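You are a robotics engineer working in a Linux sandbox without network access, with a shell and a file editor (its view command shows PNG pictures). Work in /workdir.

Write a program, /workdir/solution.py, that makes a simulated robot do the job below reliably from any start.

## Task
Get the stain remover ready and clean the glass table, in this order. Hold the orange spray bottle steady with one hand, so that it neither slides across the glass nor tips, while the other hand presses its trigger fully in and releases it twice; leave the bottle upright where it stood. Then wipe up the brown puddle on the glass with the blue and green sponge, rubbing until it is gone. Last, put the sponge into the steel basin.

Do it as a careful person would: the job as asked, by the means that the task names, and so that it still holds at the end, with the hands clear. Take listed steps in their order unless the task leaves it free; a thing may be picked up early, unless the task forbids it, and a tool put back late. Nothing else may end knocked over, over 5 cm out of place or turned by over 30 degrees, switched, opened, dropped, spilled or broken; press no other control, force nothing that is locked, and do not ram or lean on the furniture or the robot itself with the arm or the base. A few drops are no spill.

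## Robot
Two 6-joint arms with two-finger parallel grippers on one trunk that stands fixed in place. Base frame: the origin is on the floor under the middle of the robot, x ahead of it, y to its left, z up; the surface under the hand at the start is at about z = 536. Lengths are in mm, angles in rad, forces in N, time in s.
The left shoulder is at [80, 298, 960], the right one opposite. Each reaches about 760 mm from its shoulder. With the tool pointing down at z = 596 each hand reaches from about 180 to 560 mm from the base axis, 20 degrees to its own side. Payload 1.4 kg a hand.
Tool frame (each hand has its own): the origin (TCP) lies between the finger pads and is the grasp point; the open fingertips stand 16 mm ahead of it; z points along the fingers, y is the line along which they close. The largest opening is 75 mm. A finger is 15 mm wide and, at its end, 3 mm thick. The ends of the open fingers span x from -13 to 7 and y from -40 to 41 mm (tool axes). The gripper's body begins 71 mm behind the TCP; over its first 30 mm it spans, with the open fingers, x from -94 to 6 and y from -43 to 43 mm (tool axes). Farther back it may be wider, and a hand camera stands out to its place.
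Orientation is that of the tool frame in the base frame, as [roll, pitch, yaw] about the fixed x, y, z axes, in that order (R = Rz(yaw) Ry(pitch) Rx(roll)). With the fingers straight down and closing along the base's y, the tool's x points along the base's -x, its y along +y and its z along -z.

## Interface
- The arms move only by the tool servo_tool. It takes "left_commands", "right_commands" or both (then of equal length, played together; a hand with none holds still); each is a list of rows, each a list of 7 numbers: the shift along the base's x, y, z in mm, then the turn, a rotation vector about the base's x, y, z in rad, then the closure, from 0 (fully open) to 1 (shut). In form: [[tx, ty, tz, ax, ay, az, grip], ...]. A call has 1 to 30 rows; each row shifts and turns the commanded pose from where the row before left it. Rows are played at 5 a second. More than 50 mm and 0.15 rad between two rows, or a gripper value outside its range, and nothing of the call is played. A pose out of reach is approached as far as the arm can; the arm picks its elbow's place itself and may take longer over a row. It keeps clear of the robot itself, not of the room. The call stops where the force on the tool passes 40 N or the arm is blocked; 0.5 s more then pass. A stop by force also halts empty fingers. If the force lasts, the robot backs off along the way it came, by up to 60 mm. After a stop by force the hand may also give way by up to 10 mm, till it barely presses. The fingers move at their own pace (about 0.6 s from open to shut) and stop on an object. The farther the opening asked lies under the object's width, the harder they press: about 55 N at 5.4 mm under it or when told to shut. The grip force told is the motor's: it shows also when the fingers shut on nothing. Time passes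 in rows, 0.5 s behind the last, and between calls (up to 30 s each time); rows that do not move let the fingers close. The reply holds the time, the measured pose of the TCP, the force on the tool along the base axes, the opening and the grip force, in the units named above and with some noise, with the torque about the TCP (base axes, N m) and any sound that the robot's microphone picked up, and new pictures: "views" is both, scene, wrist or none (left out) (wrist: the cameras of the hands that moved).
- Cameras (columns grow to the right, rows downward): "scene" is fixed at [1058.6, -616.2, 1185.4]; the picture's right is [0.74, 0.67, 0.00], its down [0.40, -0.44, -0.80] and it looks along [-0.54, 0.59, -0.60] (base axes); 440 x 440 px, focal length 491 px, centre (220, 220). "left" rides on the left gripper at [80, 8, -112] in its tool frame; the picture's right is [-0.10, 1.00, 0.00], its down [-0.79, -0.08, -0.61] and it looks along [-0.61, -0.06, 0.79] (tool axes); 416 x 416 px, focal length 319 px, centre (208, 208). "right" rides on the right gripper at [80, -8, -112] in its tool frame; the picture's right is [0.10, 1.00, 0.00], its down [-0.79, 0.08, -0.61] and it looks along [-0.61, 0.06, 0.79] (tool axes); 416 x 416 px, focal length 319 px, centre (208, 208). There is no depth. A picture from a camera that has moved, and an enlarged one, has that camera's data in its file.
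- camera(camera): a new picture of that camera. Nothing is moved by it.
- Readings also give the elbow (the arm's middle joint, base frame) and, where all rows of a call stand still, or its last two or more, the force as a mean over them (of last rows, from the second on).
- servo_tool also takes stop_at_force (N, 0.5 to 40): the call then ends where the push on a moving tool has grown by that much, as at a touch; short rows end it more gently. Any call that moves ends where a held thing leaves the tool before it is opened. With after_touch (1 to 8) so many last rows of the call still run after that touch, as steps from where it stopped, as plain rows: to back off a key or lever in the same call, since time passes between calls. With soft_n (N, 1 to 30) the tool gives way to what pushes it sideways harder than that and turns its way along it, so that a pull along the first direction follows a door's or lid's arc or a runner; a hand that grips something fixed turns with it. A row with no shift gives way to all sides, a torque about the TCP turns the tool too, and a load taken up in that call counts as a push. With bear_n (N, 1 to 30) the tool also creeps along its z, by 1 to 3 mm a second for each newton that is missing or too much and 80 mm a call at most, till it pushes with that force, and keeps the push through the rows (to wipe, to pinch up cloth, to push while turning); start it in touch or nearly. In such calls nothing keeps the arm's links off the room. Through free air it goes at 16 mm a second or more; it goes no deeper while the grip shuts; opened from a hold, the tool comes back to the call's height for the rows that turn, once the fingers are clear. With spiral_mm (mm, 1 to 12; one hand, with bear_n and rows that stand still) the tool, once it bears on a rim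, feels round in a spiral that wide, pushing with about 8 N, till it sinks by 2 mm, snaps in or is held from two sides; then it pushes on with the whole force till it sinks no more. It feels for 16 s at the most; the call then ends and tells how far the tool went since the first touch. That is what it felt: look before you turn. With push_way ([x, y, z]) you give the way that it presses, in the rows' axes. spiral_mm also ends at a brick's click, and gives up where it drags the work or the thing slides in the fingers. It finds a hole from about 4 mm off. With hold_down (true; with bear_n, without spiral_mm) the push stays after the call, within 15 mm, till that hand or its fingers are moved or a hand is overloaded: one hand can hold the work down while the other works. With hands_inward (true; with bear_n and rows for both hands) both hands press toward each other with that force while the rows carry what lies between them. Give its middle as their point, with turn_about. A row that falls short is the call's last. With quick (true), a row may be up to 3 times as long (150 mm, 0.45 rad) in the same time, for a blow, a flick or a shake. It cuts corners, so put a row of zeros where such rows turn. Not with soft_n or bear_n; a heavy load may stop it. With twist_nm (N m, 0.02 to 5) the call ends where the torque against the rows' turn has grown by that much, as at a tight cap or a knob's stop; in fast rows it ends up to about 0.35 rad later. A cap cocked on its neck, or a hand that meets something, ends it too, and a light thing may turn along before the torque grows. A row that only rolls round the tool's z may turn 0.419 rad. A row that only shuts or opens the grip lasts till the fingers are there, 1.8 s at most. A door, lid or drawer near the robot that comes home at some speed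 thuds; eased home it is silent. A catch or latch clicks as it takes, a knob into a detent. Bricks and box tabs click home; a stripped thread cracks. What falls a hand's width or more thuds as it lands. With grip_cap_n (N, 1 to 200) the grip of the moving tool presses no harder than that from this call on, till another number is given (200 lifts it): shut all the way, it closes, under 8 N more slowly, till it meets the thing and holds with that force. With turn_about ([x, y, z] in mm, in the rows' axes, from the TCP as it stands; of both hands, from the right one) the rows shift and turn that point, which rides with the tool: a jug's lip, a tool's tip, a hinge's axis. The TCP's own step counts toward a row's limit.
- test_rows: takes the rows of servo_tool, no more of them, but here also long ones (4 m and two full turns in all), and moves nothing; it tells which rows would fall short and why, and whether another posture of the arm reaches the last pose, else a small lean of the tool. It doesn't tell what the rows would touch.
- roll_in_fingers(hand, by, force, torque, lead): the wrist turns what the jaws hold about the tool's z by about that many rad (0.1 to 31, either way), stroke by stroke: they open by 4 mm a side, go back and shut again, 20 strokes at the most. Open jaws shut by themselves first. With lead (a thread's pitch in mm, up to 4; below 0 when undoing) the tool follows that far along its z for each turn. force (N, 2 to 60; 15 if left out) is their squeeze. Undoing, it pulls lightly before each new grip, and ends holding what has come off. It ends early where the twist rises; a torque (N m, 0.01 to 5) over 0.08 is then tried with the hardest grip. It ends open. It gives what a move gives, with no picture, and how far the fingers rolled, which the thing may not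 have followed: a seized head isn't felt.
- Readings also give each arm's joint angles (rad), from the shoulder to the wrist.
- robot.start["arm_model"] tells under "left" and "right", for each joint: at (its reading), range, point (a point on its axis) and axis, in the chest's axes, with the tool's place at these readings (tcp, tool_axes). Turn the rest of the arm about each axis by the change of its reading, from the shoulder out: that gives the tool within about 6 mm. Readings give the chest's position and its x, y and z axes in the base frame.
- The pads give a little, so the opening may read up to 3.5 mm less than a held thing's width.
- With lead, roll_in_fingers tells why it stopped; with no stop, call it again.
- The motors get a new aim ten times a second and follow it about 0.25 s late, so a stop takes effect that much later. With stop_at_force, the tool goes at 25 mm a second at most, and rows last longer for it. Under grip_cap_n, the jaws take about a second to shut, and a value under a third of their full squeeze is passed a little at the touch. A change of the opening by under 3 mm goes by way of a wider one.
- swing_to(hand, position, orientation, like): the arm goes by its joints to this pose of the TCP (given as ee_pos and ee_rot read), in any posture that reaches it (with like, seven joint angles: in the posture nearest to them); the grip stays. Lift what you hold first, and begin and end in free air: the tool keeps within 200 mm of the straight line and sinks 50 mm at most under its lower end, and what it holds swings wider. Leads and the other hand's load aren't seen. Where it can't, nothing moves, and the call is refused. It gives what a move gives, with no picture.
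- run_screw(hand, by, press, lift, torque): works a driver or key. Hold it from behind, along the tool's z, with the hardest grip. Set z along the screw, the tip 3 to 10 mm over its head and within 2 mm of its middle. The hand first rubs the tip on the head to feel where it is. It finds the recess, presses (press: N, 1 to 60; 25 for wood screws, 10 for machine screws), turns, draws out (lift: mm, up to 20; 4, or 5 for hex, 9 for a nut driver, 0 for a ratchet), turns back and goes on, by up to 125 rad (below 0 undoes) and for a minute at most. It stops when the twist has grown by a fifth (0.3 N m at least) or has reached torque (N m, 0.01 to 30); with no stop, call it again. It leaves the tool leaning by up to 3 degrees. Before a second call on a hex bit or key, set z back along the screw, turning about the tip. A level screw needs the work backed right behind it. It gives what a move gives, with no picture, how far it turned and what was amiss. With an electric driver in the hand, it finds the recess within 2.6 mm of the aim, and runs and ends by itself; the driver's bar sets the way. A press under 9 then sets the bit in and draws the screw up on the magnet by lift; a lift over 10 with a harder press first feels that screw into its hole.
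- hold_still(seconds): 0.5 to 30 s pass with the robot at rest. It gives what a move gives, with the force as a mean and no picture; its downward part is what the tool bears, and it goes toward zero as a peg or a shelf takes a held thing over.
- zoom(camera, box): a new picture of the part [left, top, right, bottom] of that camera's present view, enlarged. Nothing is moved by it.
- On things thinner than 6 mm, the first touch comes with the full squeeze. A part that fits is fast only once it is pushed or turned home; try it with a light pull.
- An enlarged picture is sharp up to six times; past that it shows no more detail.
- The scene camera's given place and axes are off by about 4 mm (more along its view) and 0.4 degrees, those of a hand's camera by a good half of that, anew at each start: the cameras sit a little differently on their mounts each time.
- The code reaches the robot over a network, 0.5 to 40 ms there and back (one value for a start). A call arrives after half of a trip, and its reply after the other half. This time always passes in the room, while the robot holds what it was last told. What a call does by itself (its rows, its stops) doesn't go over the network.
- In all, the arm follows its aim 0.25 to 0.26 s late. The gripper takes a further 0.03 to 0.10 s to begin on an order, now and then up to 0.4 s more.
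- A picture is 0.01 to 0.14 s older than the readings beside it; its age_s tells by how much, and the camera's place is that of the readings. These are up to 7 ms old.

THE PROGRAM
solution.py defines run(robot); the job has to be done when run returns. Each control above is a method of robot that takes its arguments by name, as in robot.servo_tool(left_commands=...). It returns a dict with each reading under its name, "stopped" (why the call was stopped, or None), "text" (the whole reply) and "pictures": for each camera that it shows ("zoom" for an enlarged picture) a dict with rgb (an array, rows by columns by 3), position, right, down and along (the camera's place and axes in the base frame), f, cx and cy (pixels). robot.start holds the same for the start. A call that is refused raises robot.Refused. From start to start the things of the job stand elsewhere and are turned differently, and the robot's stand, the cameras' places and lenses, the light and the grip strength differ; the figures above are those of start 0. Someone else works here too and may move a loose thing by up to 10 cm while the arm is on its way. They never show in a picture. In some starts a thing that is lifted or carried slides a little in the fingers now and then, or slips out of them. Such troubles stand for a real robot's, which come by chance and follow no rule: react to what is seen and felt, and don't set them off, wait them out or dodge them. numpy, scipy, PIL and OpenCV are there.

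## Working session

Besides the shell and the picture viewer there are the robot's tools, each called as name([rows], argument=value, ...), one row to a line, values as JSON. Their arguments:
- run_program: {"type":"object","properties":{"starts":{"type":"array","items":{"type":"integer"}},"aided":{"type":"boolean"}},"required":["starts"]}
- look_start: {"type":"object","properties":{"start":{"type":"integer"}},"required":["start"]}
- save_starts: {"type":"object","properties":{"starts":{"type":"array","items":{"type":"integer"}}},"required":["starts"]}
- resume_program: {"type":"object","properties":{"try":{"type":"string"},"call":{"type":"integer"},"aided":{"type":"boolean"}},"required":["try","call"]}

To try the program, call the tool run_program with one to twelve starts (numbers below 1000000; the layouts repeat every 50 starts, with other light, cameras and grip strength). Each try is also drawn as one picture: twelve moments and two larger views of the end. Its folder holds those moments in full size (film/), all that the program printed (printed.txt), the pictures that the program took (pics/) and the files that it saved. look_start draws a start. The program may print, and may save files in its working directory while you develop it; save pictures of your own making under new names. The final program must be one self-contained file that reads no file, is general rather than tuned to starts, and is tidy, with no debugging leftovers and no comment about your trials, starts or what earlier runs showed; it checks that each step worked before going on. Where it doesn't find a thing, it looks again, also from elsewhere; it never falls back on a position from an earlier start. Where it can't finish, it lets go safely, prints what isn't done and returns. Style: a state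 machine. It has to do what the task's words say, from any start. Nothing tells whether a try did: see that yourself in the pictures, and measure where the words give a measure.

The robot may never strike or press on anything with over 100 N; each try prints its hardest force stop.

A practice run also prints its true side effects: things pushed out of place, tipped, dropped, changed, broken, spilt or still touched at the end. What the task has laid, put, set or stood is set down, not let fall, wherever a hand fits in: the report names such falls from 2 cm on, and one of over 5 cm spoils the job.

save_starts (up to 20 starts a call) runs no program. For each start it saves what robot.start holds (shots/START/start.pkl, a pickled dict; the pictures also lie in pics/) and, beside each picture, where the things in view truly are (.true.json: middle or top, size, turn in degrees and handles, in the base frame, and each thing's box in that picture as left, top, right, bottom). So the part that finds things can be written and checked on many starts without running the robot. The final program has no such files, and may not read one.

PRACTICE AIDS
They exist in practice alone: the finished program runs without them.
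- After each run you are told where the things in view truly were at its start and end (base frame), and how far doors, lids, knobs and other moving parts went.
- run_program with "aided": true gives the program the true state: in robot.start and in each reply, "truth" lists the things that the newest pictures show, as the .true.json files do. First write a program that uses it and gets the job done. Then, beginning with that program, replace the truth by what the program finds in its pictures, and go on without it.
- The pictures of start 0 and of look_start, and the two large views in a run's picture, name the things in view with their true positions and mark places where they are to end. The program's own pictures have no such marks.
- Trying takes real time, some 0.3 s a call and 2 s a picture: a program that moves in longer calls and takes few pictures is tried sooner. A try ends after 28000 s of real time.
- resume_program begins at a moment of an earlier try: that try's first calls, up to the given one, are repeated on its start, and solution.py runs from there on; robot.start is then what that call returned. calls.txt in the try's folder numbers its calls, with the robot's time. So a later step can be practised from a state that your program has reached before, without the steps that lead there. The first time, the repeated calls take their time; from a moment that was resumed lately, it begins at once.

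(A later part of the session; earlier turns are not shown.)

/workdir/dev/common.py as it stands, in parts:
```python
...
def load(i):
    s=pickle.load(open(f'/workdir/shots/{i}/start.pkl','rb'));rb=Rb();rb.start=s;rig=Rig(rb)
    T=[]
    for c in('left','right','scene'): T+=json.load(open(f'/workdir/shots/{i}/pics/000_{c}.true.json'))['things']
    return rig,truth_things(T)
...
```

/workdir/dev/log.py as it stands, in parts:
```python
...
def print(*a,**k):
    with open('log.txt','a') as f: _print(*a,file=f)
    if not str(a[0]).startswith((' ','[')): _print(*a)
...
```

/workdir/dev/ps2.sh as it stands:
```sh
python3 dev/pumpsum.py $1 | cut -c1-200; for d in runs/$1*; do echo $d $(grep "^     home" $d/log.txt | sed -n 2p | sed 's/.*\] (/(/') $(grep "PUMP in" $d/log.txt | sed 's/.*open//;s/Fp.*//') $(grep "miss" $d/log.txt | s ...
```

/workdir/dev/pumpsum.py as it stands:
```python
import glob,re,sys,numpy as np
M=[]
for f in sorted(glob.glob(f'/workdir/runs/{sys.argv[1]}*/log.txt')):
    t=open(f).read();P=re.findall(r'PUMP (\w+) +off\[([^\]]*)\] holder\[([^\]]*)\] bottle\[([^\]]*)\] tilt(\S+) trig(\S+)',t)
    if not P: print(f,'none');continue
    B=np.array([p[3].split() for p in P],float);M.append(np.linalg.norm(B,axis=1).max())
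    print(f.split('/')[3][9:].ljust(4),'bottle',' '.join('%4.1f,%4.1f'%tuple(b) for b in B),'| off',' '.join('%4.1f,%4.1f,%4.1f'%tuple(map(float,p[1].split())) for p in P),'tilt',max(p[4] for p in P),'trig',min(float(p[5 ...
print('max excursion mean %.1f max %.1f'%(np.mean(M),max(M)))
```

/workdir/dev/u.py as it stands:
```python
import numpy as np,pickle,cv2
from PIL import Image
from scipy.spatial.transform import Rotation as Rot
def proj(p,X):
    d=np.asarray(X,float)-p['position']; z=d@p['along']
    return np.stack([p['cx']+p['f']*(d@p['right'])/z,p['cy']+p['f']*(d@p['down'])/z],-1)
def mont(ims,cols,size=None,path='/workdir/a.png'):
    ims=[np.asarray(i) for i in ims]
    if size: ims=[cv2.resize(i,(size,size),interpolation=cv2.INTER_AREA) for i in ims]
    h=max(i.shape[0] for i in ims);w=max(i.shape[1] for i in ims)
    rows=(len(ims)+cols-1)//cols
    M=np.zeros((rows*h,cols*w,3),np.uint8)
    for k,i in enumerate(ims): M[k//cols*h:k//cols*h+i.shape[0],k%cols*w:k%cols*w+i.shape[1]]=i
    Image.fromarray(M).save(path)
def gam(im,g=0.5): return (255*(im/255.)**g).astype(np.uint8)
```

run_program(starts=[217,267,100,101,102,104,105,106,107,108,109,112], aided=true)

```text
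start 217: the program ran to its end; ended at 101 s after 98 calls; force stops 0; side effects: sponge was laid on the spill, not wiped over it; picture: runs/066_start217/film.png
truly, at the start (base frame, mm): small spray bottle middle [541.0, 5.0, 648.0], turned -124.0 degrees; small spray bottle trigger middle [559.0, 30.0, 716.0], turned to -0.0 degrees (shut 0.0, open 20.0); sponge middle [508.0, 403.0, 552.0]; steel basin middle [632.0, -209.0, 575.0], turned -54.0 degrees
truly, at the end (base frame, mm): small spray bottle middle [541.0, 5.0, 648.0], turned -124.0 degrees; small spray bottle trigger middle [558.0, 30.0, 716.0], turned to -0.0 degrees (shut 0.0, open 20.0); sponge middle [508.0, 403.0, 552.0]; steel basin middle [632.0, -209.0, 575.0], turned -54.0 degrees
truly, parts that move: small spray bottle trigger turns from 0 (shut) to 20 (open) degrees: -0 at the start, -0 to 20 on the way, -0 at the end
Not done: the puddle is not gone; the sponge is not in the basin.

start 267: the program ran to its end; ended at 364 s after 331 calls; force stops 0; side effects: sponge was laid on the spill, not wiped over it; picture: runs/066_start267/film.png
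truly, at the start (base frame, mm): small spray bottle middle [541.0, 5.0, 648.0], turned -124.0 degrees; small spray bottle trigger middle [559.0, 30.0, 716.0], turned to -0.0 degrees (shut 0.0, open 20.0); sponge middle [508.0, 403.0, 552.0]; steel basin middle [632.0, -209.0, 575.0], turned -54.0 degrees
truly, at the end (base frame, mm): small spray bottle middle [537.0, 7.0, 648.0], turned -121.0 degrees; small spray bottle trigger middle [553.0, 33.0, 716.0], turned to -0.0 degrees (shut 0.0, open 20.0); sponge middle [508.0, 403.0, 552.0]; steel basin middle [632.0, -209.0, 575.0], turned -54.0 degrees
truly, parts that move: small spray bottle trigger turns from 0 (shut) to 20 (open) degrees: -0 at the start, -0 to 20 on the way, -0 at the end
Setback while working the trigger: the trigger did not go fully in
Setback while taking hold of the bottle: the left hand does not see the orange thing where it was
Setback while working the trigger: the trigger did not go fully in
Setback while taking hold of the bottle: the left hand does not see the orange thing where it was
Not done: the puddle is not gone; the sponge is not in the basin.

start 100: the program ran to its end; ended at 99 s after 102 calls; force stops 0; side effects: sponge was laid on the spill, not wiped over it; picture: runs/066_start100/film.png
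truly, at the start (base frame, mm): small spray bottle middle [575.0, 165.0, 648.0], turned -177.0 degrees; small spray bottle trigger middle [605.0, 167.0, 716.0], turned to -0.0 degrees (shut 0.0, open 20.0); sponge middle [509.0, 298.0, 552.0]; steel basin middle [723.0, -215.0, 575.0], turned 119.0 degrees
truly, at the end (base frame, mm): small spray bottle middle [573.0, 166.0, 648.0], turned -177.0 degrees; small spray bottle trigger middle [603.0, 168.0, 716.0], turned to -0.0 degrees (shut 0.0, open 20.0); sponge middle [509.0, 298.0, 552.0]; steel basin middle [723.0, -215.0, 575.0], turned 119.0 degrees
truly, parts that move: small spray bottle trigger turns from 0 (shut) to 20 (open) degrees: -0 at the start, -0 to 20 on the way, -0 at the end
Not done: the puddle is not gone; the sponge is not in the basin.

start 101: the program ran to its end; ended at 101 s after 87 calls; force stops 0; side effects: sponge was laid on the spill, not wiped over it; picture: runs/066_start101/film.png
truly, at the start (base frame, mm): small spray bottle middle [434.0, -18.0, 648.0], turned 135.0 degrees; small spray bottle trigger middle [456.0, -40.0, 716.0], turned to -0.0 degrees (shut 0.0, open 20.0); sponge middle [524.0, 149.0, 552.0]; steel basin middle [487.0, -317.0, 575.0], turned -162.0 degrees
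truly, at the end (base frame, mm): small spray bottle middle [432.0, -18.0, 648.0], turned 136.0 degrees; small spray bottle trigger middle [454.0, -39.0, 716.0], turned to -0.0 degrees (shut 0.0, open 20.0); sponge middle [524.0, 149.0, 552.0]; steel basin middle [487.0, -317.0, 575.0], turned -162.0 degrees
truly, parts that move: small spray bottle trigger turns from 0 (shut) to 20 (open) degrees: -0 at the start, -0 to 20 on the way, -0 at the end
Not done: the puddle is not gone; the sponge is not in the basin.

start 102: the program ran to its end; ended at 92 s after 96 calls; force stops 0; side effects: sponge was laid on the spill, not wiped over it; picture: runs/066_start102/film.png
truly, at the start (base frame, mm): small spray bottle middle [602.0, 59.0, 648.0], turned 176.0 degrees; small spray bottle trigger middle [633.0, 57.0, 716.0], turned to -0.0 degrees (shut 0.0, open 20.0); sponge middle [578.0, 272.0, 552.0]; steel basin middle [570.0, -215.0, 575.0], turned 32.0 degrees
truly, at the end (base frame, mm): small spray bottle middle [602.0, 61.0, 648.0], turned 176.0 degrees; small spray bottle trigger middle [633.0, 59.0, 716.0], turned to -0.0 degrees (shut 0.0, open 20.0); sponge middle [578.0, 272.0, 552.0]; steel basin middle [570.0, -215.0, 575.0], turned 32.0 degrees
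truly, parts that move: small spray bottle trigger turns from 0 (shut) to 20 (open) degrees: -0 at the start, -0 to 20 on the way, -0 at the end
Not done: the puddle is not gone; the sponge is not in the basin.

start 104: the program ran to its end; ended at 110 s after 103 calls; force stops 0; side effects: sponge was laid on the spill, not wiped over it; picture: runs/066_start104/film.png
truly, at the start (base frame, mm): small spray bottle middle [534.0, -51.0, 648.0], turned 15.0 degrees; small spray bottle trigger middle [505.0, -59.0, 716.0], turned to -0.0 degrees (shut 0.0, open 20.0); sponge middle [492.0, 289.0, 552.0]; steel basin middle [508.0, -353.0, 575.0], turned -135.0 degrees
truly, at the end (base frame, mm): small spray bottle middle [533.0, -51.0, 648.0], turned 15.0 degrees; small spray bottle trigger middle [504.0, -59.0, 716.0], turned to -0.0 degrees (shut 0.0, open 20.0); sponge middle [492.0, 289.0, 552.0]; steel basin middle [508.0, -353.0, 575.0], turned -135.0 degrees
truly, parts that move: small spray bottle trigger turns from 0 (shut) to 20 (open) degrees: -0 at the start, -0 to 20 on the way, -0 at the end
Not done: the puddle is not gone; the sponge is not in the basin.

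start 105: the program ran to its end; ended at 115 s after 99 calls; force stops 0; side effects: sponge was laid on the spill, not wiped over it; picture: runs/066_start105/film.png
truly, at the start (base frame, mm): small spray bottle middle [508.0, -33.0, 648.0], turned -51.0 degrees; small spray bottle trigger middle [489.0, -9.0, 716.0], turned to -0.0 degrees (shut 0.0, open 20.0); sponge middle [537.0, 186.0, 552.0]; steel basin middle [678.0, -243.0, 575.0], turned 69.0 degrees
truly, at the end (base frame, mm): small spray bottle middle [508.0, -33.0, 648.0], turned -51.0 degrees; small spray bottle trigger middle [489.0, -10.0, 716.0], turned to -0.0 degrees (shut 0.0, open 20.0); sponge middle [537.0, 186.0, 552.0]; steel basin middle [678.0, -243.0, 575.0], turned 69.0 degrees
truly, parts that move: small spray bottle trigger turns from 0 (shut) to 20 (open) degrees: -0 at the start, -0 to 20 on the way, -0 at the end
Not done: the puddle is not gone; the sponge is not in the basin.

start 106: the program ran to its end; ended at 103 s after 87 calls; force stops 0; side effects: sponge was laid on the spill, not wiped over it; picture: runs/066_start106/film.png
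truly, at the start (base frame, mm): small spray bottle middle [565.0, -3.0, 648.0], turned 93.0 degrees; small spray bottle trigger middle [566.0, -33.0, 716.0], turned to -0.0 degrees (shut 0.0, open 20.0); sponge middle [568.0, 272.0, 552.0]; steel basin middle [740.0, -244.0, 575.0], turned -120.0 degrees
truly, at the end (base frame, mm): small spray bottle middle [565.0, -2.0, 648.0], turned 93.0 degrees; small spray bottle trigger middle [566.0, -32.0, 716.0], turned to -0.0 degrees (shut 0.0, open 20.0); sponge middle [568.0, 272.0, 552.0]; steel basin middle [740.0, -244.0, 575.0], turned -120.0 degrees
truly, parts that move: small spray bottle trigger turns from 0 (shut) to 20 (open) degrees: -0 at the start, -0 to 20 on the way, -0 at the end
Not done: the puddle is not gone; the sponge is not in the basin.

start 107: the program ran to its end; ended at 95 s after 91 calls; force stops 0; side effects: sponge was laid on the spill, not wiped over it; picture: runs/066_start107/film.png
truly, at the start (base frame, mm): small spray bottle middle [518.0, -47.0, 648.0], turned -125.0 degrees; small spray bottle trigger middle [536.0, -22.0, 716.0], turned to -0.0 degrees (shut 0.0, open 20.0); sponge middle [531.0, 223.0, 552.0]; steel basin middle [658.0, -276.0, 575.0], turned 48.0 degrees
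truly, at the end (base frame, mm): small spray bottle middle [517.0, -46.0, 648.0], turned -125.0 degrees; small spray bottle trigger middle [535.0, -21.0, 716.0], turned to -0.0 degrees (shut 0.0, open 20.0); sponge middle [531.0, 223.0, 552.0]; steel basin middle [658.0, -276.0, 575.0], turned 48.0 degrees
truly, parts that move: small spray bottle trigger turns from 0 (shut) to 20 (open) degrees: -0 at the start, -0 to 20 on the way, -0 at the end
Not done: the puddle is not gone; the sponge is not in the basin.

start 108: the program ran to its end; ended at 95 s after 86 calls; force stops 0; side effects: sponge was laid on the spill, not wiped over it; picture: runs/066_start108/film.png
truly, at the start (base frame, mm): small spray bottle middle [587.0, 7.0, 648.0], turned -170.0 degrees; small spray bottle trigger middle [617.0, 12.0, 716.0], turned to -0.0 degrees (shut 0.0, open 20.0); sponge middle [344.0, 296.0, 552.0]; steel basin middle [503.0, -291.0, 575.0], turned -65.0 degrees
truly, at the end (base frame, mm): small spray bottle middle [587.0, 7.0, 648.0], turned -170.0 degrees; small spray bottle trigger middle [617.0, 12.0, 716.0], turned to -0.0 degrees (shut 0.0, open 20.0); sponge middle [344.0, 296.0, 552.0]; steel basin middle [503.0, -291.0, 575.0], turned -65.0 degrees
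truly, parts that move: small spray bottle trigger turns from 0 (shut) to 20 (open) degrees: -0 at the start, -0 to 20 on the way, -0 at the end
Not done: the puddle is not gone; the sponge is not in the basin.

start 109: the program ran to its end; ended at 112 s after 110 calls; force stops 0; side effects: sponge was laid on the spill, not wiped over it; picture: runs/066_start109/film.png
truly, at the start (base frame, mm): small spray bottle middle [597.0, 39.0, 648.0], turned 55.0 degrees; small spray bottle trigger middle [579.0, 14.0, 716.0], turned to -0.0 degrees (shut 0.0, open 20.0); sponge middle [482.0, 255.0, 552.0]; steel basin middle [468.0, -302.0, 575.0], turned -13.0 degrees
truly, at the end (base frame, mm): small spray bottle middle [597.0, 40.0, 648.0], turned 55.0 degrees; small spray bottle trigger middle [579.0, 15.0, 716.0], turned to -0.0 degrees (shut 0.0, open 20.0); sponge middle [482.0, 255.0, 552.0]; steel basin middle [468.0, -302.0, 575.0], turned -13.0 degrees
truly, parts that move: small spray bottle trigger turns from 0 (shut) to 20 (open) degrees: -0 at the start, -0 to 20 on the way, -0 at the end
Not done: the puddle is not gone; the sponge is not in the basin.

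start 112: the program ran to its end; ended at 98 s after 91 calls; force stops 0; side effects: sponge was laid on the spill, not wiped over it; picture: runs/066_start112/film.png
truly, at the start (base frame, mm): small spray bottle middle [538.0, 40.0, 648.0], turned -111.0 degrees; small spray bottle trigger middle [548.0, 69.0, 716.0], turned to -0.0 degrees (shut 0.0, open 20.0); sponge middle [544.0, 285.0, 552.0]; steel basin middle [622.0, -297.0, 575.0], turned 121.0 degrees
truly, at the end (base frame, mm): small spray bottle middle [537.0, 40.0, 648.0], turned -110.0 degrees; small spray bottle trigger middle [548.0, 69.0, 716.0], turned to -0.0 degrees (shut 0.0, open 20.0); sponge middle [544.0, 285.0, 552.0]; steel basin middle [622.0, -297.0, 575.0], turned 121.0 degrees
truly, parts that move: small spray bottle trigger turns from 0 (shut) to 20 (open) degrees: -0 at the start, -0 to 20 on the way, -0 at the end
Not done: the puddle is not gone; the sponge is not in the basin.
```

```bash
cd /workdir; bash dev/ps2.sh 066; grep -h "!\|Setback" runs/066*/log.txt | cut -c1-200; cat runs/066_start267/log.txt | grep -v " fit \| rim " | cut -c1-200
```

```text
100  bottle -1.0, 0.1 -2.0, 0.1 -1.9, 1.1 -1.9, 1.1 | off  1.8, 1.7, 0.4 -0.7,-0.8, 2.5  1.0,-0.3, 1.1 -1.4,-1.7,-0.0 tilt 0 trig 20.0 
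101  bottle  0.7,-0.7 -0.7,-0.7 -0.7,-0.7 -1.4,-1.4 | off  0.1,-1.3,-1.1 -1.4, 0.4,-2.1  1.4,-0.6,-0.5 -0.1, 0.5,-0.0 tilt 0 trig 20.0 
102  bottle  0.0, 0.0 -0.1, 1.0 -0.1, 1.0 -0.1, 1.0 | off  2.2, 0.9,-0.6 -1.9, 0.8,-2.7  2.0,-1.0, 0.8  0.6, 0.1, 1.7 tilt 0 trig 20.0 
104  bottle  0.0, 0.0  0.0, 0.0  0.0, 0.0  0.0, 0.0 | off -0.6,-0.8,-1.6 -0.1, 0.5, 2.0  0.4, 0.9, 0.1 -0.2, 1.4, 1.1 tilt 0 trig 20.0 
105  bottle  0.0, 0.0  0.0, 0.0  0.0, 0.0  0.0, 0.0 | off -1.0, 0.1, 0.5 -0.9,-0.3,-0.1 -0.3, 0.2,-1.8  1.4,-0.4,-1.4 tilt 0 trig 20.0 
106  bottle  0.0, 0.0 -1.0, 0.1 -1.0, 0.1 -2.0, 0.1 | off -0.3, 0.7,-1.6  0.6,-1.0, 0.1 -1.1, 0.1,-1.3  0.6,-0.7, 1.1 tilt 0 trig 20.0 
107  bottle  0.8, 0.6  0.8, 0.6  0.8, 0.6  0.8, 0.6 | off -0.9,-0.8, 0.6  0.4,-0.7,-0.1 -1.2,-1.2, 0.0  0.1, 0.6,-1.2 tilt 0 trig 20.0 
108  bottle  0.2, 1.0  0.0, 0.0  0.2, 1.0  0.2, 1.0 | off -0.6, 0.7,-0.6 -0.4, 1.8,-0.1 -1.2,-0.1,-0.7 -1.1, 1.1,-1.9 tilt 0 trig 20.0 
109  bottle -0.8,-0.6 -0.8,-0.6 -0.8,-0.6 -1.6,-1.2 | off -1.2, 0.0,-0.4  1.6,-1.3,-1.2 -2.4, 0.4,-0.3  1.3,-1.5,-1.1 tilt 0 trig 20.0 
112  bottle  0.6, 1.3  0.0, 0.0  0.6, 1.3 -0.4, 0.9 | off -0.4,-0.6, 0.5  0.3,-0.5, 0.8 -1.6,-0.0, 0.7 -0.0,-0.8, 2.0 tilt 0 trig 20.0 
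217  bottle -0.6, 0.8  0.0, 0.0 -0.6, 0.8 -0.6, 0.8 | off -1.1, 0.9,-1.8  0.9, 1.4,-2.5 -0.8, 0.5,-0.3  0.2, 0.6,-0.9 tilt 0 trig 20.0 
267  bottle -0.3, 2.2  0.3, 1.4  1.7, 4.7  0.1, 3.6 -0.4, 4.5  0.1, 3.6 -0.4, 4.5 -0.4, 4.5 | off -0.7, 0.2,-0.8  0.0,-1.1, 3.2 -0.3, 1.8,-0.8 -0.8, 1.3,-0.8  0.5, 1.8,-2.3  1.7, 1.9,-1.5 -0.5,-0.4, 1
max excursion mean 1.6 max 5.0
runs/066_start100 (+1, 24, -7, 10) m 6.5 room0.25 gap21 54.5 (64,54) 54.4 (64,54) miss [ 0.7 -0.1 0.3] [-1.2 -1.2 1. ]
runs/066_start101 (+1, 24,-14, -0) m 4.9 room0.31 gap19 47.4 (61,50) 47.2 (61,50) miss [-1.2 -0.6 -1.1] [ 0.1 0.2 -0.1]
runs/066_start102 (+1, 24,-14, 20) m 5.9 room0.11 gap16 58.1 (66,56) 58.4 (66,56) miss [ 0.4 -1. -0.4] [ 0. 0.1 -0.1]
runs/066_start104 (-1, 8, 7, -0) m 5.1 room0.12 gap25 51.2 (62,52) 51.7 (62,52) miss [ 0.6 -0. -0. ] [ 0.3 0.3 -0.4]
runs/066_start105 (-1, 0, 21, -0) m 6.6 room0.19 gap22 51.9 (62,52) 50.1 (62,52) miss [-1. -0.5 0.3] [-0.5 0.1 -0. ]
runs/066_start106 (-1, 0, 7, -0) m 6.4 room0.24 gap16 50.8 (62,52) 50.4 (62,52) miss [0.3 0.2 0.9] [0.7 0. 0.1]
runs/066_start107 (-1, 12, 14, -0) m 4.6 room0.05 gap13 51.0 (62,51) 50.8 (62,51) miss [-0.4 -0.8 0.2] [ 0. -0.2 0.2]
runs/066_start108 (-1, 0, 7, -0) m 6.4 room0.17 gap19 50.2 (62,52) 50.1 (62,52) miss [-0.7 0.4 0.1] [-0.1 -0.2 0.1]
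runs/066_start109 (-1, 8, 21,-10) m 6.4 room0.09 gap10 48.4 (60,49) 48.5 (60,49) miss [-0.7 0.5 0.9] [ 0.2 -0.1 0. ]
runs/066_start112 (-1, 8, 21,-10) m 6.4 room0.06 gap13 49.1 (60,49) 49.0 (60,49) miss [-0.9 0.1 0.8] [-0.5 -0.1 -0.1]
runs/066_start217 (-1, 12, 14, -0) m 4.6 room0.08 gap14 48.0 (62,51) 49.9 (62,51) miss [ 1.1 -1.5 -0.1] [ 0.2 0. -0.1]
runs/066_start267 (-1, 16, 28,-10) m 3.2 room0.10 gap12 51.1 (59,47) 45.1 (53,41) 48.0 (62,51) 51.5 (62,51) miss [ 0.4 -1.2 0.4] [-0. 0.1 -0. ]
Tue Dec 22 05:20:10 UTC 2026
Setback while working the trigger: the trigger did not go fully in
Setback while taking hold of the bottle: the left hand does not see the orange thing where it was
Setback while working the trigger: the trigger did not go fully in
Setback while taking hold of the bottle: the left hand does not see the orange thing where it was
[0] t=0 survey
    bottle [541.9  -7.2] err[ 5.5 -5.3] -0d basin [ 638. -210.] err[ 6. -1.] 0d sponge [513.5 395.9] err[ 5.5 -7.1] -0d B[541.0, 5.0, 648.0] -124.0 0
[10] t=4 aim
     [15] see left orange [0.73, 0.78] c0.75 d[-12.1   4.   22.6] r[-5.1 -1.8 -0. ] rel[ 42.8 109.5 113.3] sh[0. 0. 0.] tw[0. 0. 0.]
     [20] see right orange [0.81, 0.81] c0.85 d[-7.1 11.9  0.7] r[ 1.1  0.8 -0.1] rel[-137.3  -12.9  211.8] sh[0. 0. 0.] tw[0. 0. 0.]
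[20] t=31 take_hold
     home right [-10.3   0.  210.8] z [0.87, 0.0, -0.5]  room0.93 gap69
     [23] see right orange [0.92, 0.91] c0.91 d[-1.6 -4.8  4.6] r[-0.2 -0.4  0.9] rel[-54.    1.1 232.1] sh[  6.4 -10.8   0.8] tw[-1.1 -0.8  0.1]
     [27] see right orange [0.92] c0.91 d[ 1.1 -0.5 -0.2] r[ 0.2 -0.1  0. ] rel[-45.6   1.6 230.5] sh[  6.4 -10.8   0.8] tw[-1.1 -0.8  0.1]
     [30] see right orange [0.88] c0.91 d[ 0.6  1.9 -0.7] r[ 0.2  0.1 -0.2] rel[-12.9  -0.5 211.6] sh[  6.4 -10.8   0.8] tw[-1.1 -0.8  0.1]
     [33] see right orange [0.88] c0.91 d[ 0.7 -0.5  0.7] r[ 0.1 -0.1  0.1] rel[-10.4   0.7 209.3] sh[  6.4 -10.8   0.8] tw[-1.1 -0.8  0.1]
     miss [1.3 0.7 0.6] [-0.2 -0.1  0.1]
    bottle [541.9  -7.2] err[ 5.5 -5.3] -0d basin [ 638. -210.] err[ 6. -1.] 0d sponge [513.5 395.9] err[ 5.5 -7.1] -0d B[541.0, 5.0, 648.0] -124.0 0 holder right 23.6 45.6
[36] t=50 reach_trigger
     [37] see left orange [0.78, 0.78] c0.76 d[-0.3 -0.4  0.3] r[0.2 0.1 0.3] rel[ 43.  109.7 111.9] sh[ 10.7  -0.3 -12. ] tw[5.1 1.8 0. ]
     [41] see left orange [0.85, 0.85] c0.89 d[-1.8 -1.4  3.1] r[-4.9 -4.2  1.6] rel[ 35.8  50.1 158.3] sh[ 11.6   0.3 -12.8] tw[ 4.9  1.7 -0.3]
     home left [ 14.7   5.8 146.6] z [-0.45, -0.85, -0.28] (-1, 16, 28,-10) m 3.2 room0.10 gap12
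     [45] see left orange [0.84, 0.84] c0.86 d[-1.1  0.  -1.1] r[-0.6  0.4 -0.1] rel[ 40.   50.3 163. ] sh[15.4  1.9 -9.3] tw[ 9.8  5.9 -2. ]
     [48] see left orange [0.86] c0.88 d[-1.1 -3.1  3.4] r[ 0.7  0.7 -0.9] rel[ 35.4  41.5 153.6] sh[15.4  1.9 -9.3] tw[ 9.8  5.9 -2. ]
     [50] see left orange [0.86] c0.89 d[-0.5  0.6  2.9] r[ 0.6  0.5 -0.7] rel[ 24.7  23.8 149. ] sh[15.4  1.9 -9.3] tw[ 9.8  5.9 -2. ]
     [54] see left orange [0.83] c0.87 d[-0.5  1.5  3.3] r[ 0.1  0.  -0.2] rel[ 14.5   4.  144.2] sh[15.4  1.9 -9.3] tw[ 9.8  5.9 -2. ]
     [60] see left orange [0.85] c0.88 d[1.2 0.  1.1] r[ 0.1 -0.1  0. ] rel[ 13.    6.9 145.1] sh[15.4  1.9 -9.3] tw[ 9.8  5.9 -2. ]
     [62] see left orange [0.84] c0.87 d[0.4 1.4 0.2] r[-0.1 -0.1  0. ] rel[ 13.3   6.1 146.3] sh[15.4  1.9 -9.3] tw[ 9.8  5.9 -2. ]
     miss [ 0.4 -1.2  0.4] [-0.   0.1 -0. ]
    B[541.0, 5.0, 648.0] -124.0 0
[62] t=66 pump
 PUMP in  off[-0.7  0.2 -0.8] holder[-0.1  2.6  0.2] bottle[-0.3  2.2] tilt1 trig14.1 open51.1 (59,47) Fp[ 2.1 -4.7 -0.5]
 PUMP out off[ 0.  -1.1  3.2] holder[-0.4 -0.8  0. ] bottle[0.3 1.4] tilt0 trig-0.0 open75.0 (59,47) Fp[-1.4  2.7  3.3]
    B[540.0, 6.0, 649.0] -123.0 0
Setback while working the trigger: the trigger did not go fully in
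[87] t=94 survey
    bottle [541.2  -6.5] err[ 4.7 -5.5] 0d basin [ 638. -210.] err[ 6. -1.] 0d sponge [513.5 395.9] err[ 5.5 -7.1] -0d B[541.0, 6.0, 648.0] -123.0 0
[93] t=94 aim
     [99] see right orange [0.9, 0.9] c0.83 d[-0.2 -3.5 -3.6] r[-0.2  0.8 -1.7] rel[-32.3 116.9 202. ] sh[ 6.  -6.6 -3.4] tw[-1.4 -0.3 -0.7]
     [104] see left orange [0.81, 0.81] c0.78 d[ 3.2 12.2 -0.2] r[7.3 3.4 0.8] rel[-29.4  27.4 256.6] sh[15.4  1.9 -9.3] tw[ 9.8  5.9 -2. ]
[104] t=117 take_hold
     home left [ 17.    0.  216.1] z [0.0, 0.0, -1.0]  room-0.23 gap16
     [107] see left orange [0.09, 0.83] c0.79 d[24.2 -5.3 10.2] r[-0.4 -4.1  0.3] rel[ 11.4  21.2 254.9] sh[ 5.6  3.9 -9.1] tw[ 2.6  2.3 -2.8]
     [115] see left orange [0.07] c0.09 d[ 0.6 -0.5 -0. ] r[ 0.1  0.1 -0.1] rel[ 17.8   3.1 256.7] sh[ 5.6  3.9 -9.1] tw[ 2.6  2.3 -2.8]
    bottle [541.2  -6.5] err[ 4.7 -5.5] 0d basin [ 638. -210.] err[ 6. -1.] 0d sponge [513.5 395.9] err[ 5.5 -7.1] -0d B[541.0, 6.0, 648.0] -123.0 0 holder left 75.0 0.1
Setback while taking hold of the bottle: the left hand does not see the orange thing where it was
[125] t=144 survey
    bottle [541.2  -6.5] err[ 4.7 -5.5] 0d basin [ 638. -210.] err[ 6. -1.] 0d sponge [513.5 395.9] err[ 5.5 -7.1] -0d B[541.0, 6.0, 648.0] -123.0 0
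[131] t=144 aim
     [136] see left orange [0.78, 0.78] c0.77 d[-8.9 -0.3  8.1] r[-2.1  0.7 -2.2] rel[ 37.9 108.  144.7] sh[ 5.6  3.9 -9.1] tw[ 2.6  2.3 -2.8]
     [141] see right orange [0.82, 0.81] c0.89 d[-0.8  1.7 -0.2] r[ 0.2 -0.5  0.6] rel[-102.2   -3.2  284. ] sh[ 4.4 -6.6 -1.3] tw[-1.2 -1.1  1. ]
[141] t=160 take_hold
     home right [ 14.5   0.  215.5] z [0.5, 0.0, -0.87]  room0.32 gap45
     [144] see right orange [0.91, 0.9] c0.90 d[0.5 0.9 2. ] r[ 0.1 -0.1  0.4] rel[-16.7  -0.6 259.9] sh[ 5.3 -7.3 -0.3] tw[-1.4 -0.6  0.4]
     [146] see right orange [0.92] c0.89 d[-0.2  0.7  0.2] r[ 0.  -0.  -0.1] rel[ -6.8  -0.9 250.3] sh[ 5.3 -7.3 -0.3] tw[-1.4 -0.6  0.4]
     [151] see right orange [0.91] c0.92 d[ 0.7 -0.7  1. ] r[-0.  -0.  -0.2] rel[ 13.3   0.4 213.5] sh[ 5.3 -7.3 -0.3] tw[-1.4 -0.6  0.4]
     [154] see right orange [0.94] c0.90 d[-0.9  0.6 -0.8] r[0.  0.  0.1] rel[ 15.8  -1.1 215.7] sh[ 5.3 -7.3 -0.3] tw[-1.4 -0.6  0.4]
     miss [-1.2 -1.1  0.4] [ 0.1 -0.4  0.2]
    bottle [541.2  -6.5] err[ 5.7 -4.5] 0d basin [ 638. -210.] err[ 6. -1.] 0d sponge [513.5 395.9] err[ 5.5 -7.1] -0d B[540.0, 5.0, 648.0] -123.0 0 holder right 24.0 46.1
[157] t=176 reach_trigger
     [158] see left orange [0.77, 0.77] c0.77 d[-0.3 -0.2 -0.1] r[ 0.1 -0.1  0.4] rel[ 37.7 108.2 143.9] sh[ 11.    1.8 -14.7] tw[ 4.6  1.6 -0.6]
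     [162] see left orange [0.81, 0.81] c0.88 d[-5.1  3.6 -0.2] r[-3.2 -4.   2.3] rel[ 32.   47.3 167.1] sh[ 11.9   2.5 -14.7] tw[ 4.6  1.7 -1. ]
     home left [ 14.2   2.5 141.3] z [-0.56, -0.8, -0.21] (-1, 12, 35,-10) m 2.9 room0.06 gap9
     [166] see left orange [0.85, 0.85] c0.87 d[-0.  -5.8 -0.1] r[-1.3  1.8 -1.6] rel[ 47.8  50.4 154.9] sh[20.2 -0.9 -9.9] tw[ 7.8  5.6 -3.4]
     [169] see left orange [0.83] c0.89 d[1.4 1.4 2.5] r[ 0.  -0.4 -0.5] rel[ 34.2  35.1 146.9] sh[20.2 -0.9 -9.9] tw[ 7.8  5.6 -3.4]
     [172] see left orange [0.84] c0.89 d[-0.  -0.5  2.3] r[-0.3 -0.3 -0.4] rel[ 27.4  20.5 144.3] sh[20.2 -0.9 -9.9] tw[ 7.8  5.6 -3.4]
     [177] see left orange [0.85] c0.88 d[-1.5  1.5  3.3] r[-0.1 -0.1 -0.4] rel[ 12.2   0.1 138.2] sh[20.2 -0.9 -9.9] tw[ 7.8  5.6 -3.4]
     [181] see left orange [0.82] c0.89 d[1.7 3.4 1. ] r[ 0.4  0.2 -0.6] rel[ 11.    2.2 139.5] sh[20.2 -0.9 -9.9] tw[ 7.8  5.6 -3.4]
     [185] see left orange [0.86] c0.90 d[ 0.3 -3.  -1.1] r[-0.5 -0.3 -0.1] rel[ 16.3   4.9 143.4] sh[20.2 -0.9 -9.9] tw[ 7.8  5.6 -3.4]
     [189] see left orange [0.86] c0.90 d[-1.9 -1.2 -0.1] r[-0.2 -0.  -0.3] rel[ 16.4   1.6 142.5] sh[20.2 -0.9 -9.9] tw[ 7.8  5.6 -3.4]
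     miss [-1.5  2.1 -0.9] [0.3 0.1 0.3]
    B[540.0, 6.0, 648.0] -123.0 0
[189] t=200 pump
 PUMP in  off[-0.3  1.8 -0.8] holder[0.5 2.3 0.2] bottle[1.7 4.7] tilt1 trig18.0 open45.1 (53,41) Fp[ 2.6 -5.4 -6.4]
 PUMP out off[-0.8  1.3 -0.8] holder[-0.5 -1.2 -0.4] bottle[0.1 3.6] tilt0 trig-0.0 open74.8 (53,41) Fp[-1.1  1.5  1.9]
    B[538.0, 7.0, 648.0] -121.0 0
Setback while working the trigger: the trigger did not go fully in
[214] t=228 survey
    bottle [538.8  -5.1] err[ 5.2 -5. ] 1d basin [ 638. -210.] err[ 6. -1.] 0d sponge [513.5 395.9] err[ 5.5 -7.1] -0d B[538.0, 7.0, 648.0] -122.0 0
[220] t=228 aim
[224] t=239 aim
     [231] see right orange [0.7, 0.7] c0.68 d[-4.1  0.7 -3.4] r[0.3 0.7 0.9] rel[  17.6 -112.3  117.7] sh[ 5.5 -8.7 -2.9] tw[-1.5 -0.6  0.1]
     [236] see left orange [0.57, 0.59] c0.70 d[2.  3.6 1.8] r[ 0.5  1.8 -0.4] rel[-54.9 -39.2 316.9] sh[20.2 -0.9 -9.9] tw[ 7.8  5.6 -3.4]
[236] t=261 take_hold
     home left [  4.1   0.  214.5] z [0.17, 0.0, -0.98]  room0.06 gap34
     [239] see left orange [0.4, 0.48] c0.66 d[ 16.8 -20.8  22.1] r[-6.2 -7.2  5.3] rel[-14.3  -8.7 247.4] sh[ 12.5  -2.9 -12.3] tw[ 7.2  3.8 -2.9]
    bottle [539.   -5.3] err[ 5.4 -5.2] 180d basin [ 638. -210.] err[ 6. -1.] 0d sponge [513.5 395.9] err[ 5.5 -7.1] -0d B[538.0, 7.0, 648.0] -122.0 0 holder left 74.8 0.0
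Setback while taking hold of the bottle: the left hand does not see the orange thing where it was
[249] t=282 survey
    bottle [538.8  -5.1] err[ 5.2 -5. ] 1d basin [ 638. -210.] err[ 6. -1.] 0d sponge [513.5 395.9] err[ 5.5 -7.1] -0d B[538.0, 7.0, 648.0] -122.0 0
[255] t=282 aim
     [260] see left orange [0.85, 0.85] c0.77 d[-2.1 -5.4 -4.7] r[ 1.9  1.6 -0.6] rel[ 28.3 130.  163.2] sh[ 12.5  -2.9 -12.3] tw[ 7.2  3.8 -2.9]
     [265] see right orange [0.86, 0.85] c0.90 d[ 4.6 -1.4  1.3] r[ 0.2 -1.8 -0.4] rel[-143.8    2.2  161.6] sh[10.7 -7.9 -1. ] tw[-1.8 -1.2 -0.8]
[265] t=300 take_hold
     home right [-10.9   0.  209.1] z [0.98, 0.0, -0.17]  room0.22 gap57
     [268] see right orange [0.96, 0.92] c0.91 d[-1.3 -1.7  1.4] r[-1.9  1.1  0.2] rel[-65.7  -1.1 215.3] sh[ 7.4 -7.1  0.5] tw[-2.   0.5 -0.3]
     [270] see right orange [0.9] c0.92 d[ 1.  -0.9  1.6] r[-0.3  0.1 -0.1] rel[-49.8   0.  214.9] sh[ 7.4 -7.1  0.5] tw[-2.   0.5 -0.3]
     [274] see right orange [0.94] c0.91 d[0.3 0.3 1.1] r[-0.3  0.1 -0.1] rel[-11.4  -0.4 208.2] sh[ 7.4 -7.1  0.5] tw[-2.   0.5 -0.3]
     miss [ 1.  -0.4 -0.3] [ 0.2 -0.3  0.3]
    bottle [538.8  -5.1] err[ 5.2 -5. ] 1d basin [ 638. -210.] err[ 6. -1.] 0d sponge [513.5 395.9] err[ 5.5 -7.1] -0d B[538.0, 7.0, 648.0] -122.0 0 holder right 24.1 45.4
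[277] t=315 reach_trigger
     [278] see left orange [0.87, 0.87] c0.78 d[ 0.  -1.3  0.3] r[ 0.1  0.1 -0.6] rel[ 27.  131.7 162. ] sh[ 13.2   1.9 -13.4] tw[ 5.3  2.2 -2.2]
     [282] see left orange [0.83, 0.84] c0.87 d[-5.   2.1  4.5] r[-0.1  1.1 -0.6] rel[ 30.4  53.2 154.7] sh[ 12.1   2.2 -14. ] tw[ 5.2  2.2 -1.6]
     home left [ 16.6   5.9 149.1] z [-0.24, -0.95, -0.21] (-1, 12, 14, -0) m 4.6 room0.05 gap14
     [286] see left orange [0.84, 0.84] c0.88 d[0.7 0.2 0.6] r[0.1 0.2 0. ] rel[ 28.6  60.8 156.7] sh[ 16.5  -0.3 -19. ] tw[ 5.3  1.  -0.9]
     [288] see left orange [0.83] c0.87 d[-2.3 -2.7 -0.4] r[-0.1 -0.  -0.2] rel[ 29.1  41.9 158.6] sh[ 16.5  -0.3 -19. ] tw[ 5.3  1.  -0.9]
     [291] see left orange [0.84] c0.88 d[-1.2 -0.4  1. ] r[-0.3  0.   0. ] rel[ 22.8  25.6 154.1] sh[ 16.5  -0.3 -19. ] tw[ 5.3  1.  -0.9]
     [293] see left orange [0.86] c0.88 d[-0.4 -0.4  1.1] r[-0.3  0.   0.1] rel[ 16.5   5.6 148.5] sh[ 16.5  -0.3 -19. ] tw[ 5.3  1.  -0.9]
     miss [0.5 0.  0.5] [ 0.2 -0.1 -0.3]
    B[538.0, 7.0, 648.0] -122.0 0
[293] t=325 pump
 PUMP in  off[ 0.5  1.8 -2.3] holder[-0.8  0.5 -0.1] bottle[-0.4  4.5] tilt0 trig20.0 open48.0 (62,51) Fp[ 1.4 -1.9  0.8]
 PUMP out off[ 1.7  1.9 -1.5] holder[-0.1 -0.5  0. ] bottle[0.1 3.6] tilt0 trig-0.0 open75.0 (62,51) Fp[-0.7  2.7  3.7]
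     [305] see left orange [0.85] c0.88 d[1.  1.4 0.4] r[ 0.1 -0.2  0.2] rel[ 17.5   7.7 147.1] sh[ 16.5  -0.3 -19. ] tw[ 5.3  1.  -0.9]
     [307] see left orange [0.84] c0.87 d[-0.9 -1.  -0.5] r[-0. -0. -0.] rel[ 18.1   5.4 149.6] sh[ 16.5  -0.3 -19. ] tw[ 5.3  1.  -0.9]
    B[538.0, 7.0, 648.0] -121.0 0
[307] t=334 pump
 PUMP in  off[-0.5 -0.4  1.6] holder[0.5 1.3 0.3] bottle[-0.4  4.5] tilt0 trig20.0 open51.5 (62,51) Fp[ 0.1 -2.5 -0.2]
 PUMP out off[0.7 0.6 1.3] holder[-0.2 -0.7  0. ] bottle[-0.4  4.5] tilt0 trig-0.0 open74.7 (62,51) Fp[-0.9  2.2  4.5]
    B[537.0, 7.0, 648.0] -121.0 0
[318] t=341 release
     [325] see right orange [0.95, 0.96] c0.93 d[-0.3 -3.4  1. ] r[-0.5  0.2  0.9] rel[-67.1   4.4 213.3] sh[ 6.  -7.3 -4.2] tw[ 0.5 -0.8 -0.4]
    bottle [538.8  -5.1] err[ 6.1 -5. ] -0d basin [ 638. -210.] err[ 6. -1.] 0d sponge [513.5 395.9] err[ 5.5 -7.1] -0d B[537.0, 7.0, 648.0] -121.0 0
 find_puddle
Not done: the puddle is not gone; the sponge is not in the basin.
```

```bash
cd /workdir; grep -E "^(14|40|44|47|59|61|65|66|192|193|292|297) " runs/066_start267/moves.txt | cut -c1-300; cd dev; cat ../src/[0-9]* > lib.py; cat common.py; python3 -c "
from common import *
rig,th=load(17)
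print(rig.left.arm.low,rig.left.arm.high)"; cat tsee.py
```

```text
40 left 6 sum [ 44.1 -40.1  43.5] [-22.6  -1.3  -2.3] from [460.3  89.8 657.3] pos [505.2, 48.7, 703.6] rot [-2.171, 1.323, -3.142] q [0.304, 1.295, 0.0, 1.946, -1.492, 0.897, 0.094] F [-2.3, -0.3, 4.1] 75.0 0.1 
44 left 3 sum [0.5 4.8 2.4] [ 0.1 -2.8 -4.5] from [504.5  49.8 700.5] pos [506.5, 52.5, 706.6] rot [-2.144, 1.372, 3.091] q [0.271, 1.311, 0.0, 1.911, -1.501, 0.787, 0.061] F [-1.3, -0.6, 2.9] 75.0 0.0 
47 left 1 sum [ 1.8 -0.5  9.5] [-0.2 -0.9  0. ] from [509.9  39.6 696.5] pos [510.8, 40.7, 701.5] rot [-2.049, 1.363, -3.107] q [0.291, 1.349, 0.0, 1.852, -1.497, 0.801, 0.093] F [1.4, -0.4, -3.0] 75.0 0.0 
59 left 1 sum [ 0.1 -0.   0.4] [-0.  -0.1  0. ] from [529.7   3.5 707. ] pos [526.5, 4.6, 700.2] rot [-2.103, 1.356, 3.102] q [0.358, 1.37, 0.0, 1.712, -1.367, 0.845, 0.089] F [1.0, 0.3, -1.7] 75.0 0.1 
61 left 1 sum [2.2 2.3 0.8] [ 0.3 -0.5  0.2] from [529.9   3.4 707.6] pos [527.8, 5.8, 701.5] rot [-2.101, 1.365, 3.106] q [0.354, 1.37, 0.0, 1.712, -1.374, 0.845, 0.086] F [1.5, -1.7, -4.0] 75.0 0.1 
66 left 7 sum [-7.7 -3.7  1.3] [-0.1  0.2 -0.1] from [532.1   5.9 708.2] pos [522.6, 3.1, 702.1] rot [-2.072, 1.342, 3.126] q [0.361, 1.36, 0.0, 1.73, -1.372, 0.841, 0.103] F [5.1, -0.9, -0.5] 51.1 25.9 
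193 left 6 sum [-4.4 -4.1 11.9] [-0.4 -1.  -0.2] from [527.1   3.3 690.5] pos [519.5, 1.3, 695.0] rot [-1.742, 1.365, -2.944] q [0.333, 1.463, 0.0, 1.611, -1.449, 0.7, 0.162] F [6.0, -0.7, -6.4] 45.1 21.5 
292 left 3 sum [ 16.1 -16.2  -3. ] [-1.7 -1.8  0.7] from [505.1  25.3 702.6] pos [523.0, 9.0, 705.5] rot [-2.717, 1.431, 2.777] q [0.463, 1.309, 0.0, 1.89, -1.494, 1.244, 0.014] F [-1.8, 2.0, 2.7] 74.8 0.1 
297 left 7 sum [-2.  -5.  12.8] [-0.2 -1.   0. ] from [521.2   8.9 699.7] pos [517.3, 6.6, 703.9] rot [-2.66, 1.409, 2.838] q [0.473, 1.3, 0.0, 1.908, -1.485, 1.257, 0.028] F [2.3, 0.2, 0.8] 48.0 26.7 
from lib import *
from u import *
import pickle,json,time
np.set_printoptions(suppress=True,precision=0,linewidth=200)
class Rb: pass
def fakezoom(p,pt,half):
    v=View(p);c=v.project(pt);r=half*v.focal/v.depth(pt);k=220/r
    M=np.array([[k,0,220-k*(c[0]-.5)-.5],[0,k,220-k*(c[1]-.5)-.5]]);q=dict(p);q['rgb']=cv2.warpAffine(p['rgb'],M,(440,440),flags=cv2.INTER_CUBIC)
    q['f']=p['f']*k;q['cx']=220+k*(p['cx']-c[0]);q['cy']=220+k*(p['cy']-c[1]);return q
def truth_things(T):
    T={t['name']:t for t in T};o={}
    if 'small spray bottle' in T:
        b=T['small spray bottle'];B=standing(*b['centre'][:2],np.radians(b['yaw']+180));o['bottle']=Thing(BOTTLE,shifted(B,-8.3*B[:3,0]))
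    if 'sponge' in T:
        k=np.array(T['sponge']['corners']);e=max((k[1]-k[0],k[2]-k[1]),key=lambda e:np.linalg.norm(e[:2]));o['sponge']=Thing(SPONGES[0],standing(*T['sponge']['centre'][:2],np.arctan2(e[1],e[0])))
    if 'steel basin' in T: o['basin']=Thing(BASIN,standing(*T['steel basin']['centre'][:2],0))
    return o
def load(i):
    s=pickle.load(open(f'/workdir/shots/{i}/start.pkl','rb'));rb=Rb();rb.start=s;rig=Rig(rb)
    T=[]
    for c in('left','right','scene'): T+=json.load(open(f'/workdir/shots/{i}/pics/000_{c}.true.json'))['things']
    return rig,truth_things(T)
def pic(path):
    j=json.load(open(path[:-4]+'.json'));j['rgb']=np.array(Image.open(path).convert('RGB'));return j
def draw(rgb,v,shape,places):
    im=gam(np.asarray(rgb),.75).copy()
    for P,c in zip(places,((0,255,255),(255,0,255),(255,255,0))):
        for u in v.project(apply(P,outline(shape,v,P,3)[0])): cv2.circle(im,tuple(np.floor(u).astype(int).tolist()),0,c,-1)
    return im
[-3. -2.  0. -2.  0. -2.] [3. 2. 3. 2. 3. 2.]
from common import *
import sys
def seeview(path):
    d=pickle.load(open(path,'rb'));P=d['place']
    v=View(dict(rgb=d['colour'],position=P[:3,3],right=P[:3,0],down=P[:3,1],along=P[:3,2],f=d['focal'],cx=d['centre'][0],cy=d['centre'][1]));v.seen=d['seen'].astype(np.float32)
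    return d,v
if __name__=='__main__':
    ims=[]
    for a in sys.argv[1:]:
        r,n=a.split(':');d,v=seeview(f'/workdir/runs/{r}/see_{int(n):03d}.pkl')
        im=draw(d['colour'],v,BOTTLE if d['tint']=='orange' else SPONGES[0],[d['fit']]);ims.append(im)
    mont(ims,3)
```

```bash
cd /workdir/dev; python3 tsee.py 066_start267:62 066_start267:189 066_start267:293 066_start267:107 066_start267:115 066_start267:239; python3 -c "
from common import *
np.set_printoptions(precision=3)
rig,th=load(17)
print(rig.left.arm.low,rig.left.arm.high)"; grep -E "^(98|103|106|108|109|110|111|112|113|114) " ../runs/066_start267/moves.txt | cut -c1-300
```

```text
[-2.583 -1.536  0.035 -1.536  0.035 -2.059] [3.019 2.059 3.054 1.536 3.107 2.059]
106 left 9 sum [49.8 28.3 12.6] [13.9 -1.1  7.4] from [493.7 -21.8 796.6] pos [540.6, 6.0, 808.9] rot [-2.974, -0.017, -2.073] q [0.464, 1.253, 0.0, 0.546, 1.175, 1.546, 1.536] F [7.5, -5.1, 0.4] 75.0 0.1 
108 left 3 sum [18.4 -8.2  4.8] [-0.8 -5.2  0.3] from [542.6   7.1 807. ] pos [558.2, -0.3, 809.1] rot [-2.895, 0.014, -2.063] q [0.469, 1.248, 0.0, 0.567, 1.08, 1.58, 1.545] F [11.8, -5.3, -0.9] 75.0 0.1 
109 left 1 sum [-0.4  3.1 -5. ] [0.2 0.7 0. ] from [560.3  -1.3 810.2] pos [559.3, 0.9, 807.8] rot [-2.894, 0.014, -2.061] q [0.466, 1.248, 0.0, 0.574, 1.072, 1.578, 1.543] F [-3.6, 1.6, -0.2] 75.0 0.1 
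110 left 1 sum [-0.2 -1.3  1.3] [-0.  -0.1 -0.2] from [559.6   2.2 803.9] pos [562.7, -0.7, 817.3] rot [-2.876, 0.014, -2.061] q [0.466, 1.239, 0.0, 0.555, 1.08, 1.578, 1.543] F [-8.7, 4.5, -0.4] 75.0 0.1 
111 left 1 sum [-1.7 -1.6 -1.5] [ 0.1  0.2 -0.2] from [559.9   0.6 806.7] pos [560.4, -1.4, 816.5] rot [-2.882, 0.014, -2.065] q [0.469, 1.241, 0.0, 0.553, 1.086, 1.58, 1.543] F [-5.2, 3.0, 0.5] 75.0 0.0 
112 left 1 sum [ 1.6  3.  -1.3] [0.1 0.1 0.3] from [558.2  -1.4 806.5] pos [561.4, 0.6, 816.3] rot [-2.882, 0.014, -2.062] q [0.466, 1.243, 0.0, 0.553, 1.087, 1.578, 1.543] F [-5.8, 3.0, 0.7] 75.0 0.1 
113 left 1 sum [-2.  -3.1 -1.2] [ 0.1  0.1 -0.4] from [560.1   2.  806.4] pos [557.6, 0.2, 806.5] rot [-2.899, 0.014, -2.064] q [0.469, 1.251, 0.0, 0.569, 1.079, 1.58, 1.543] F [-4.8, 1.9, 0.9] 75.0 0.0 
114 left 1 sum [2.7 2.7 1.7] [-0.1 -0.2  0.5] from [557.2  -0.9 803.5] pos [559.9, 1.1, 812.1] rot [-2.892, 0.014, -2.063] q [0.466, 1.244, 0.0, 0.562, 1.084, 1.578, 1.541] F [-5.6, 3.1, -0.8] 75.0 0.1 
```

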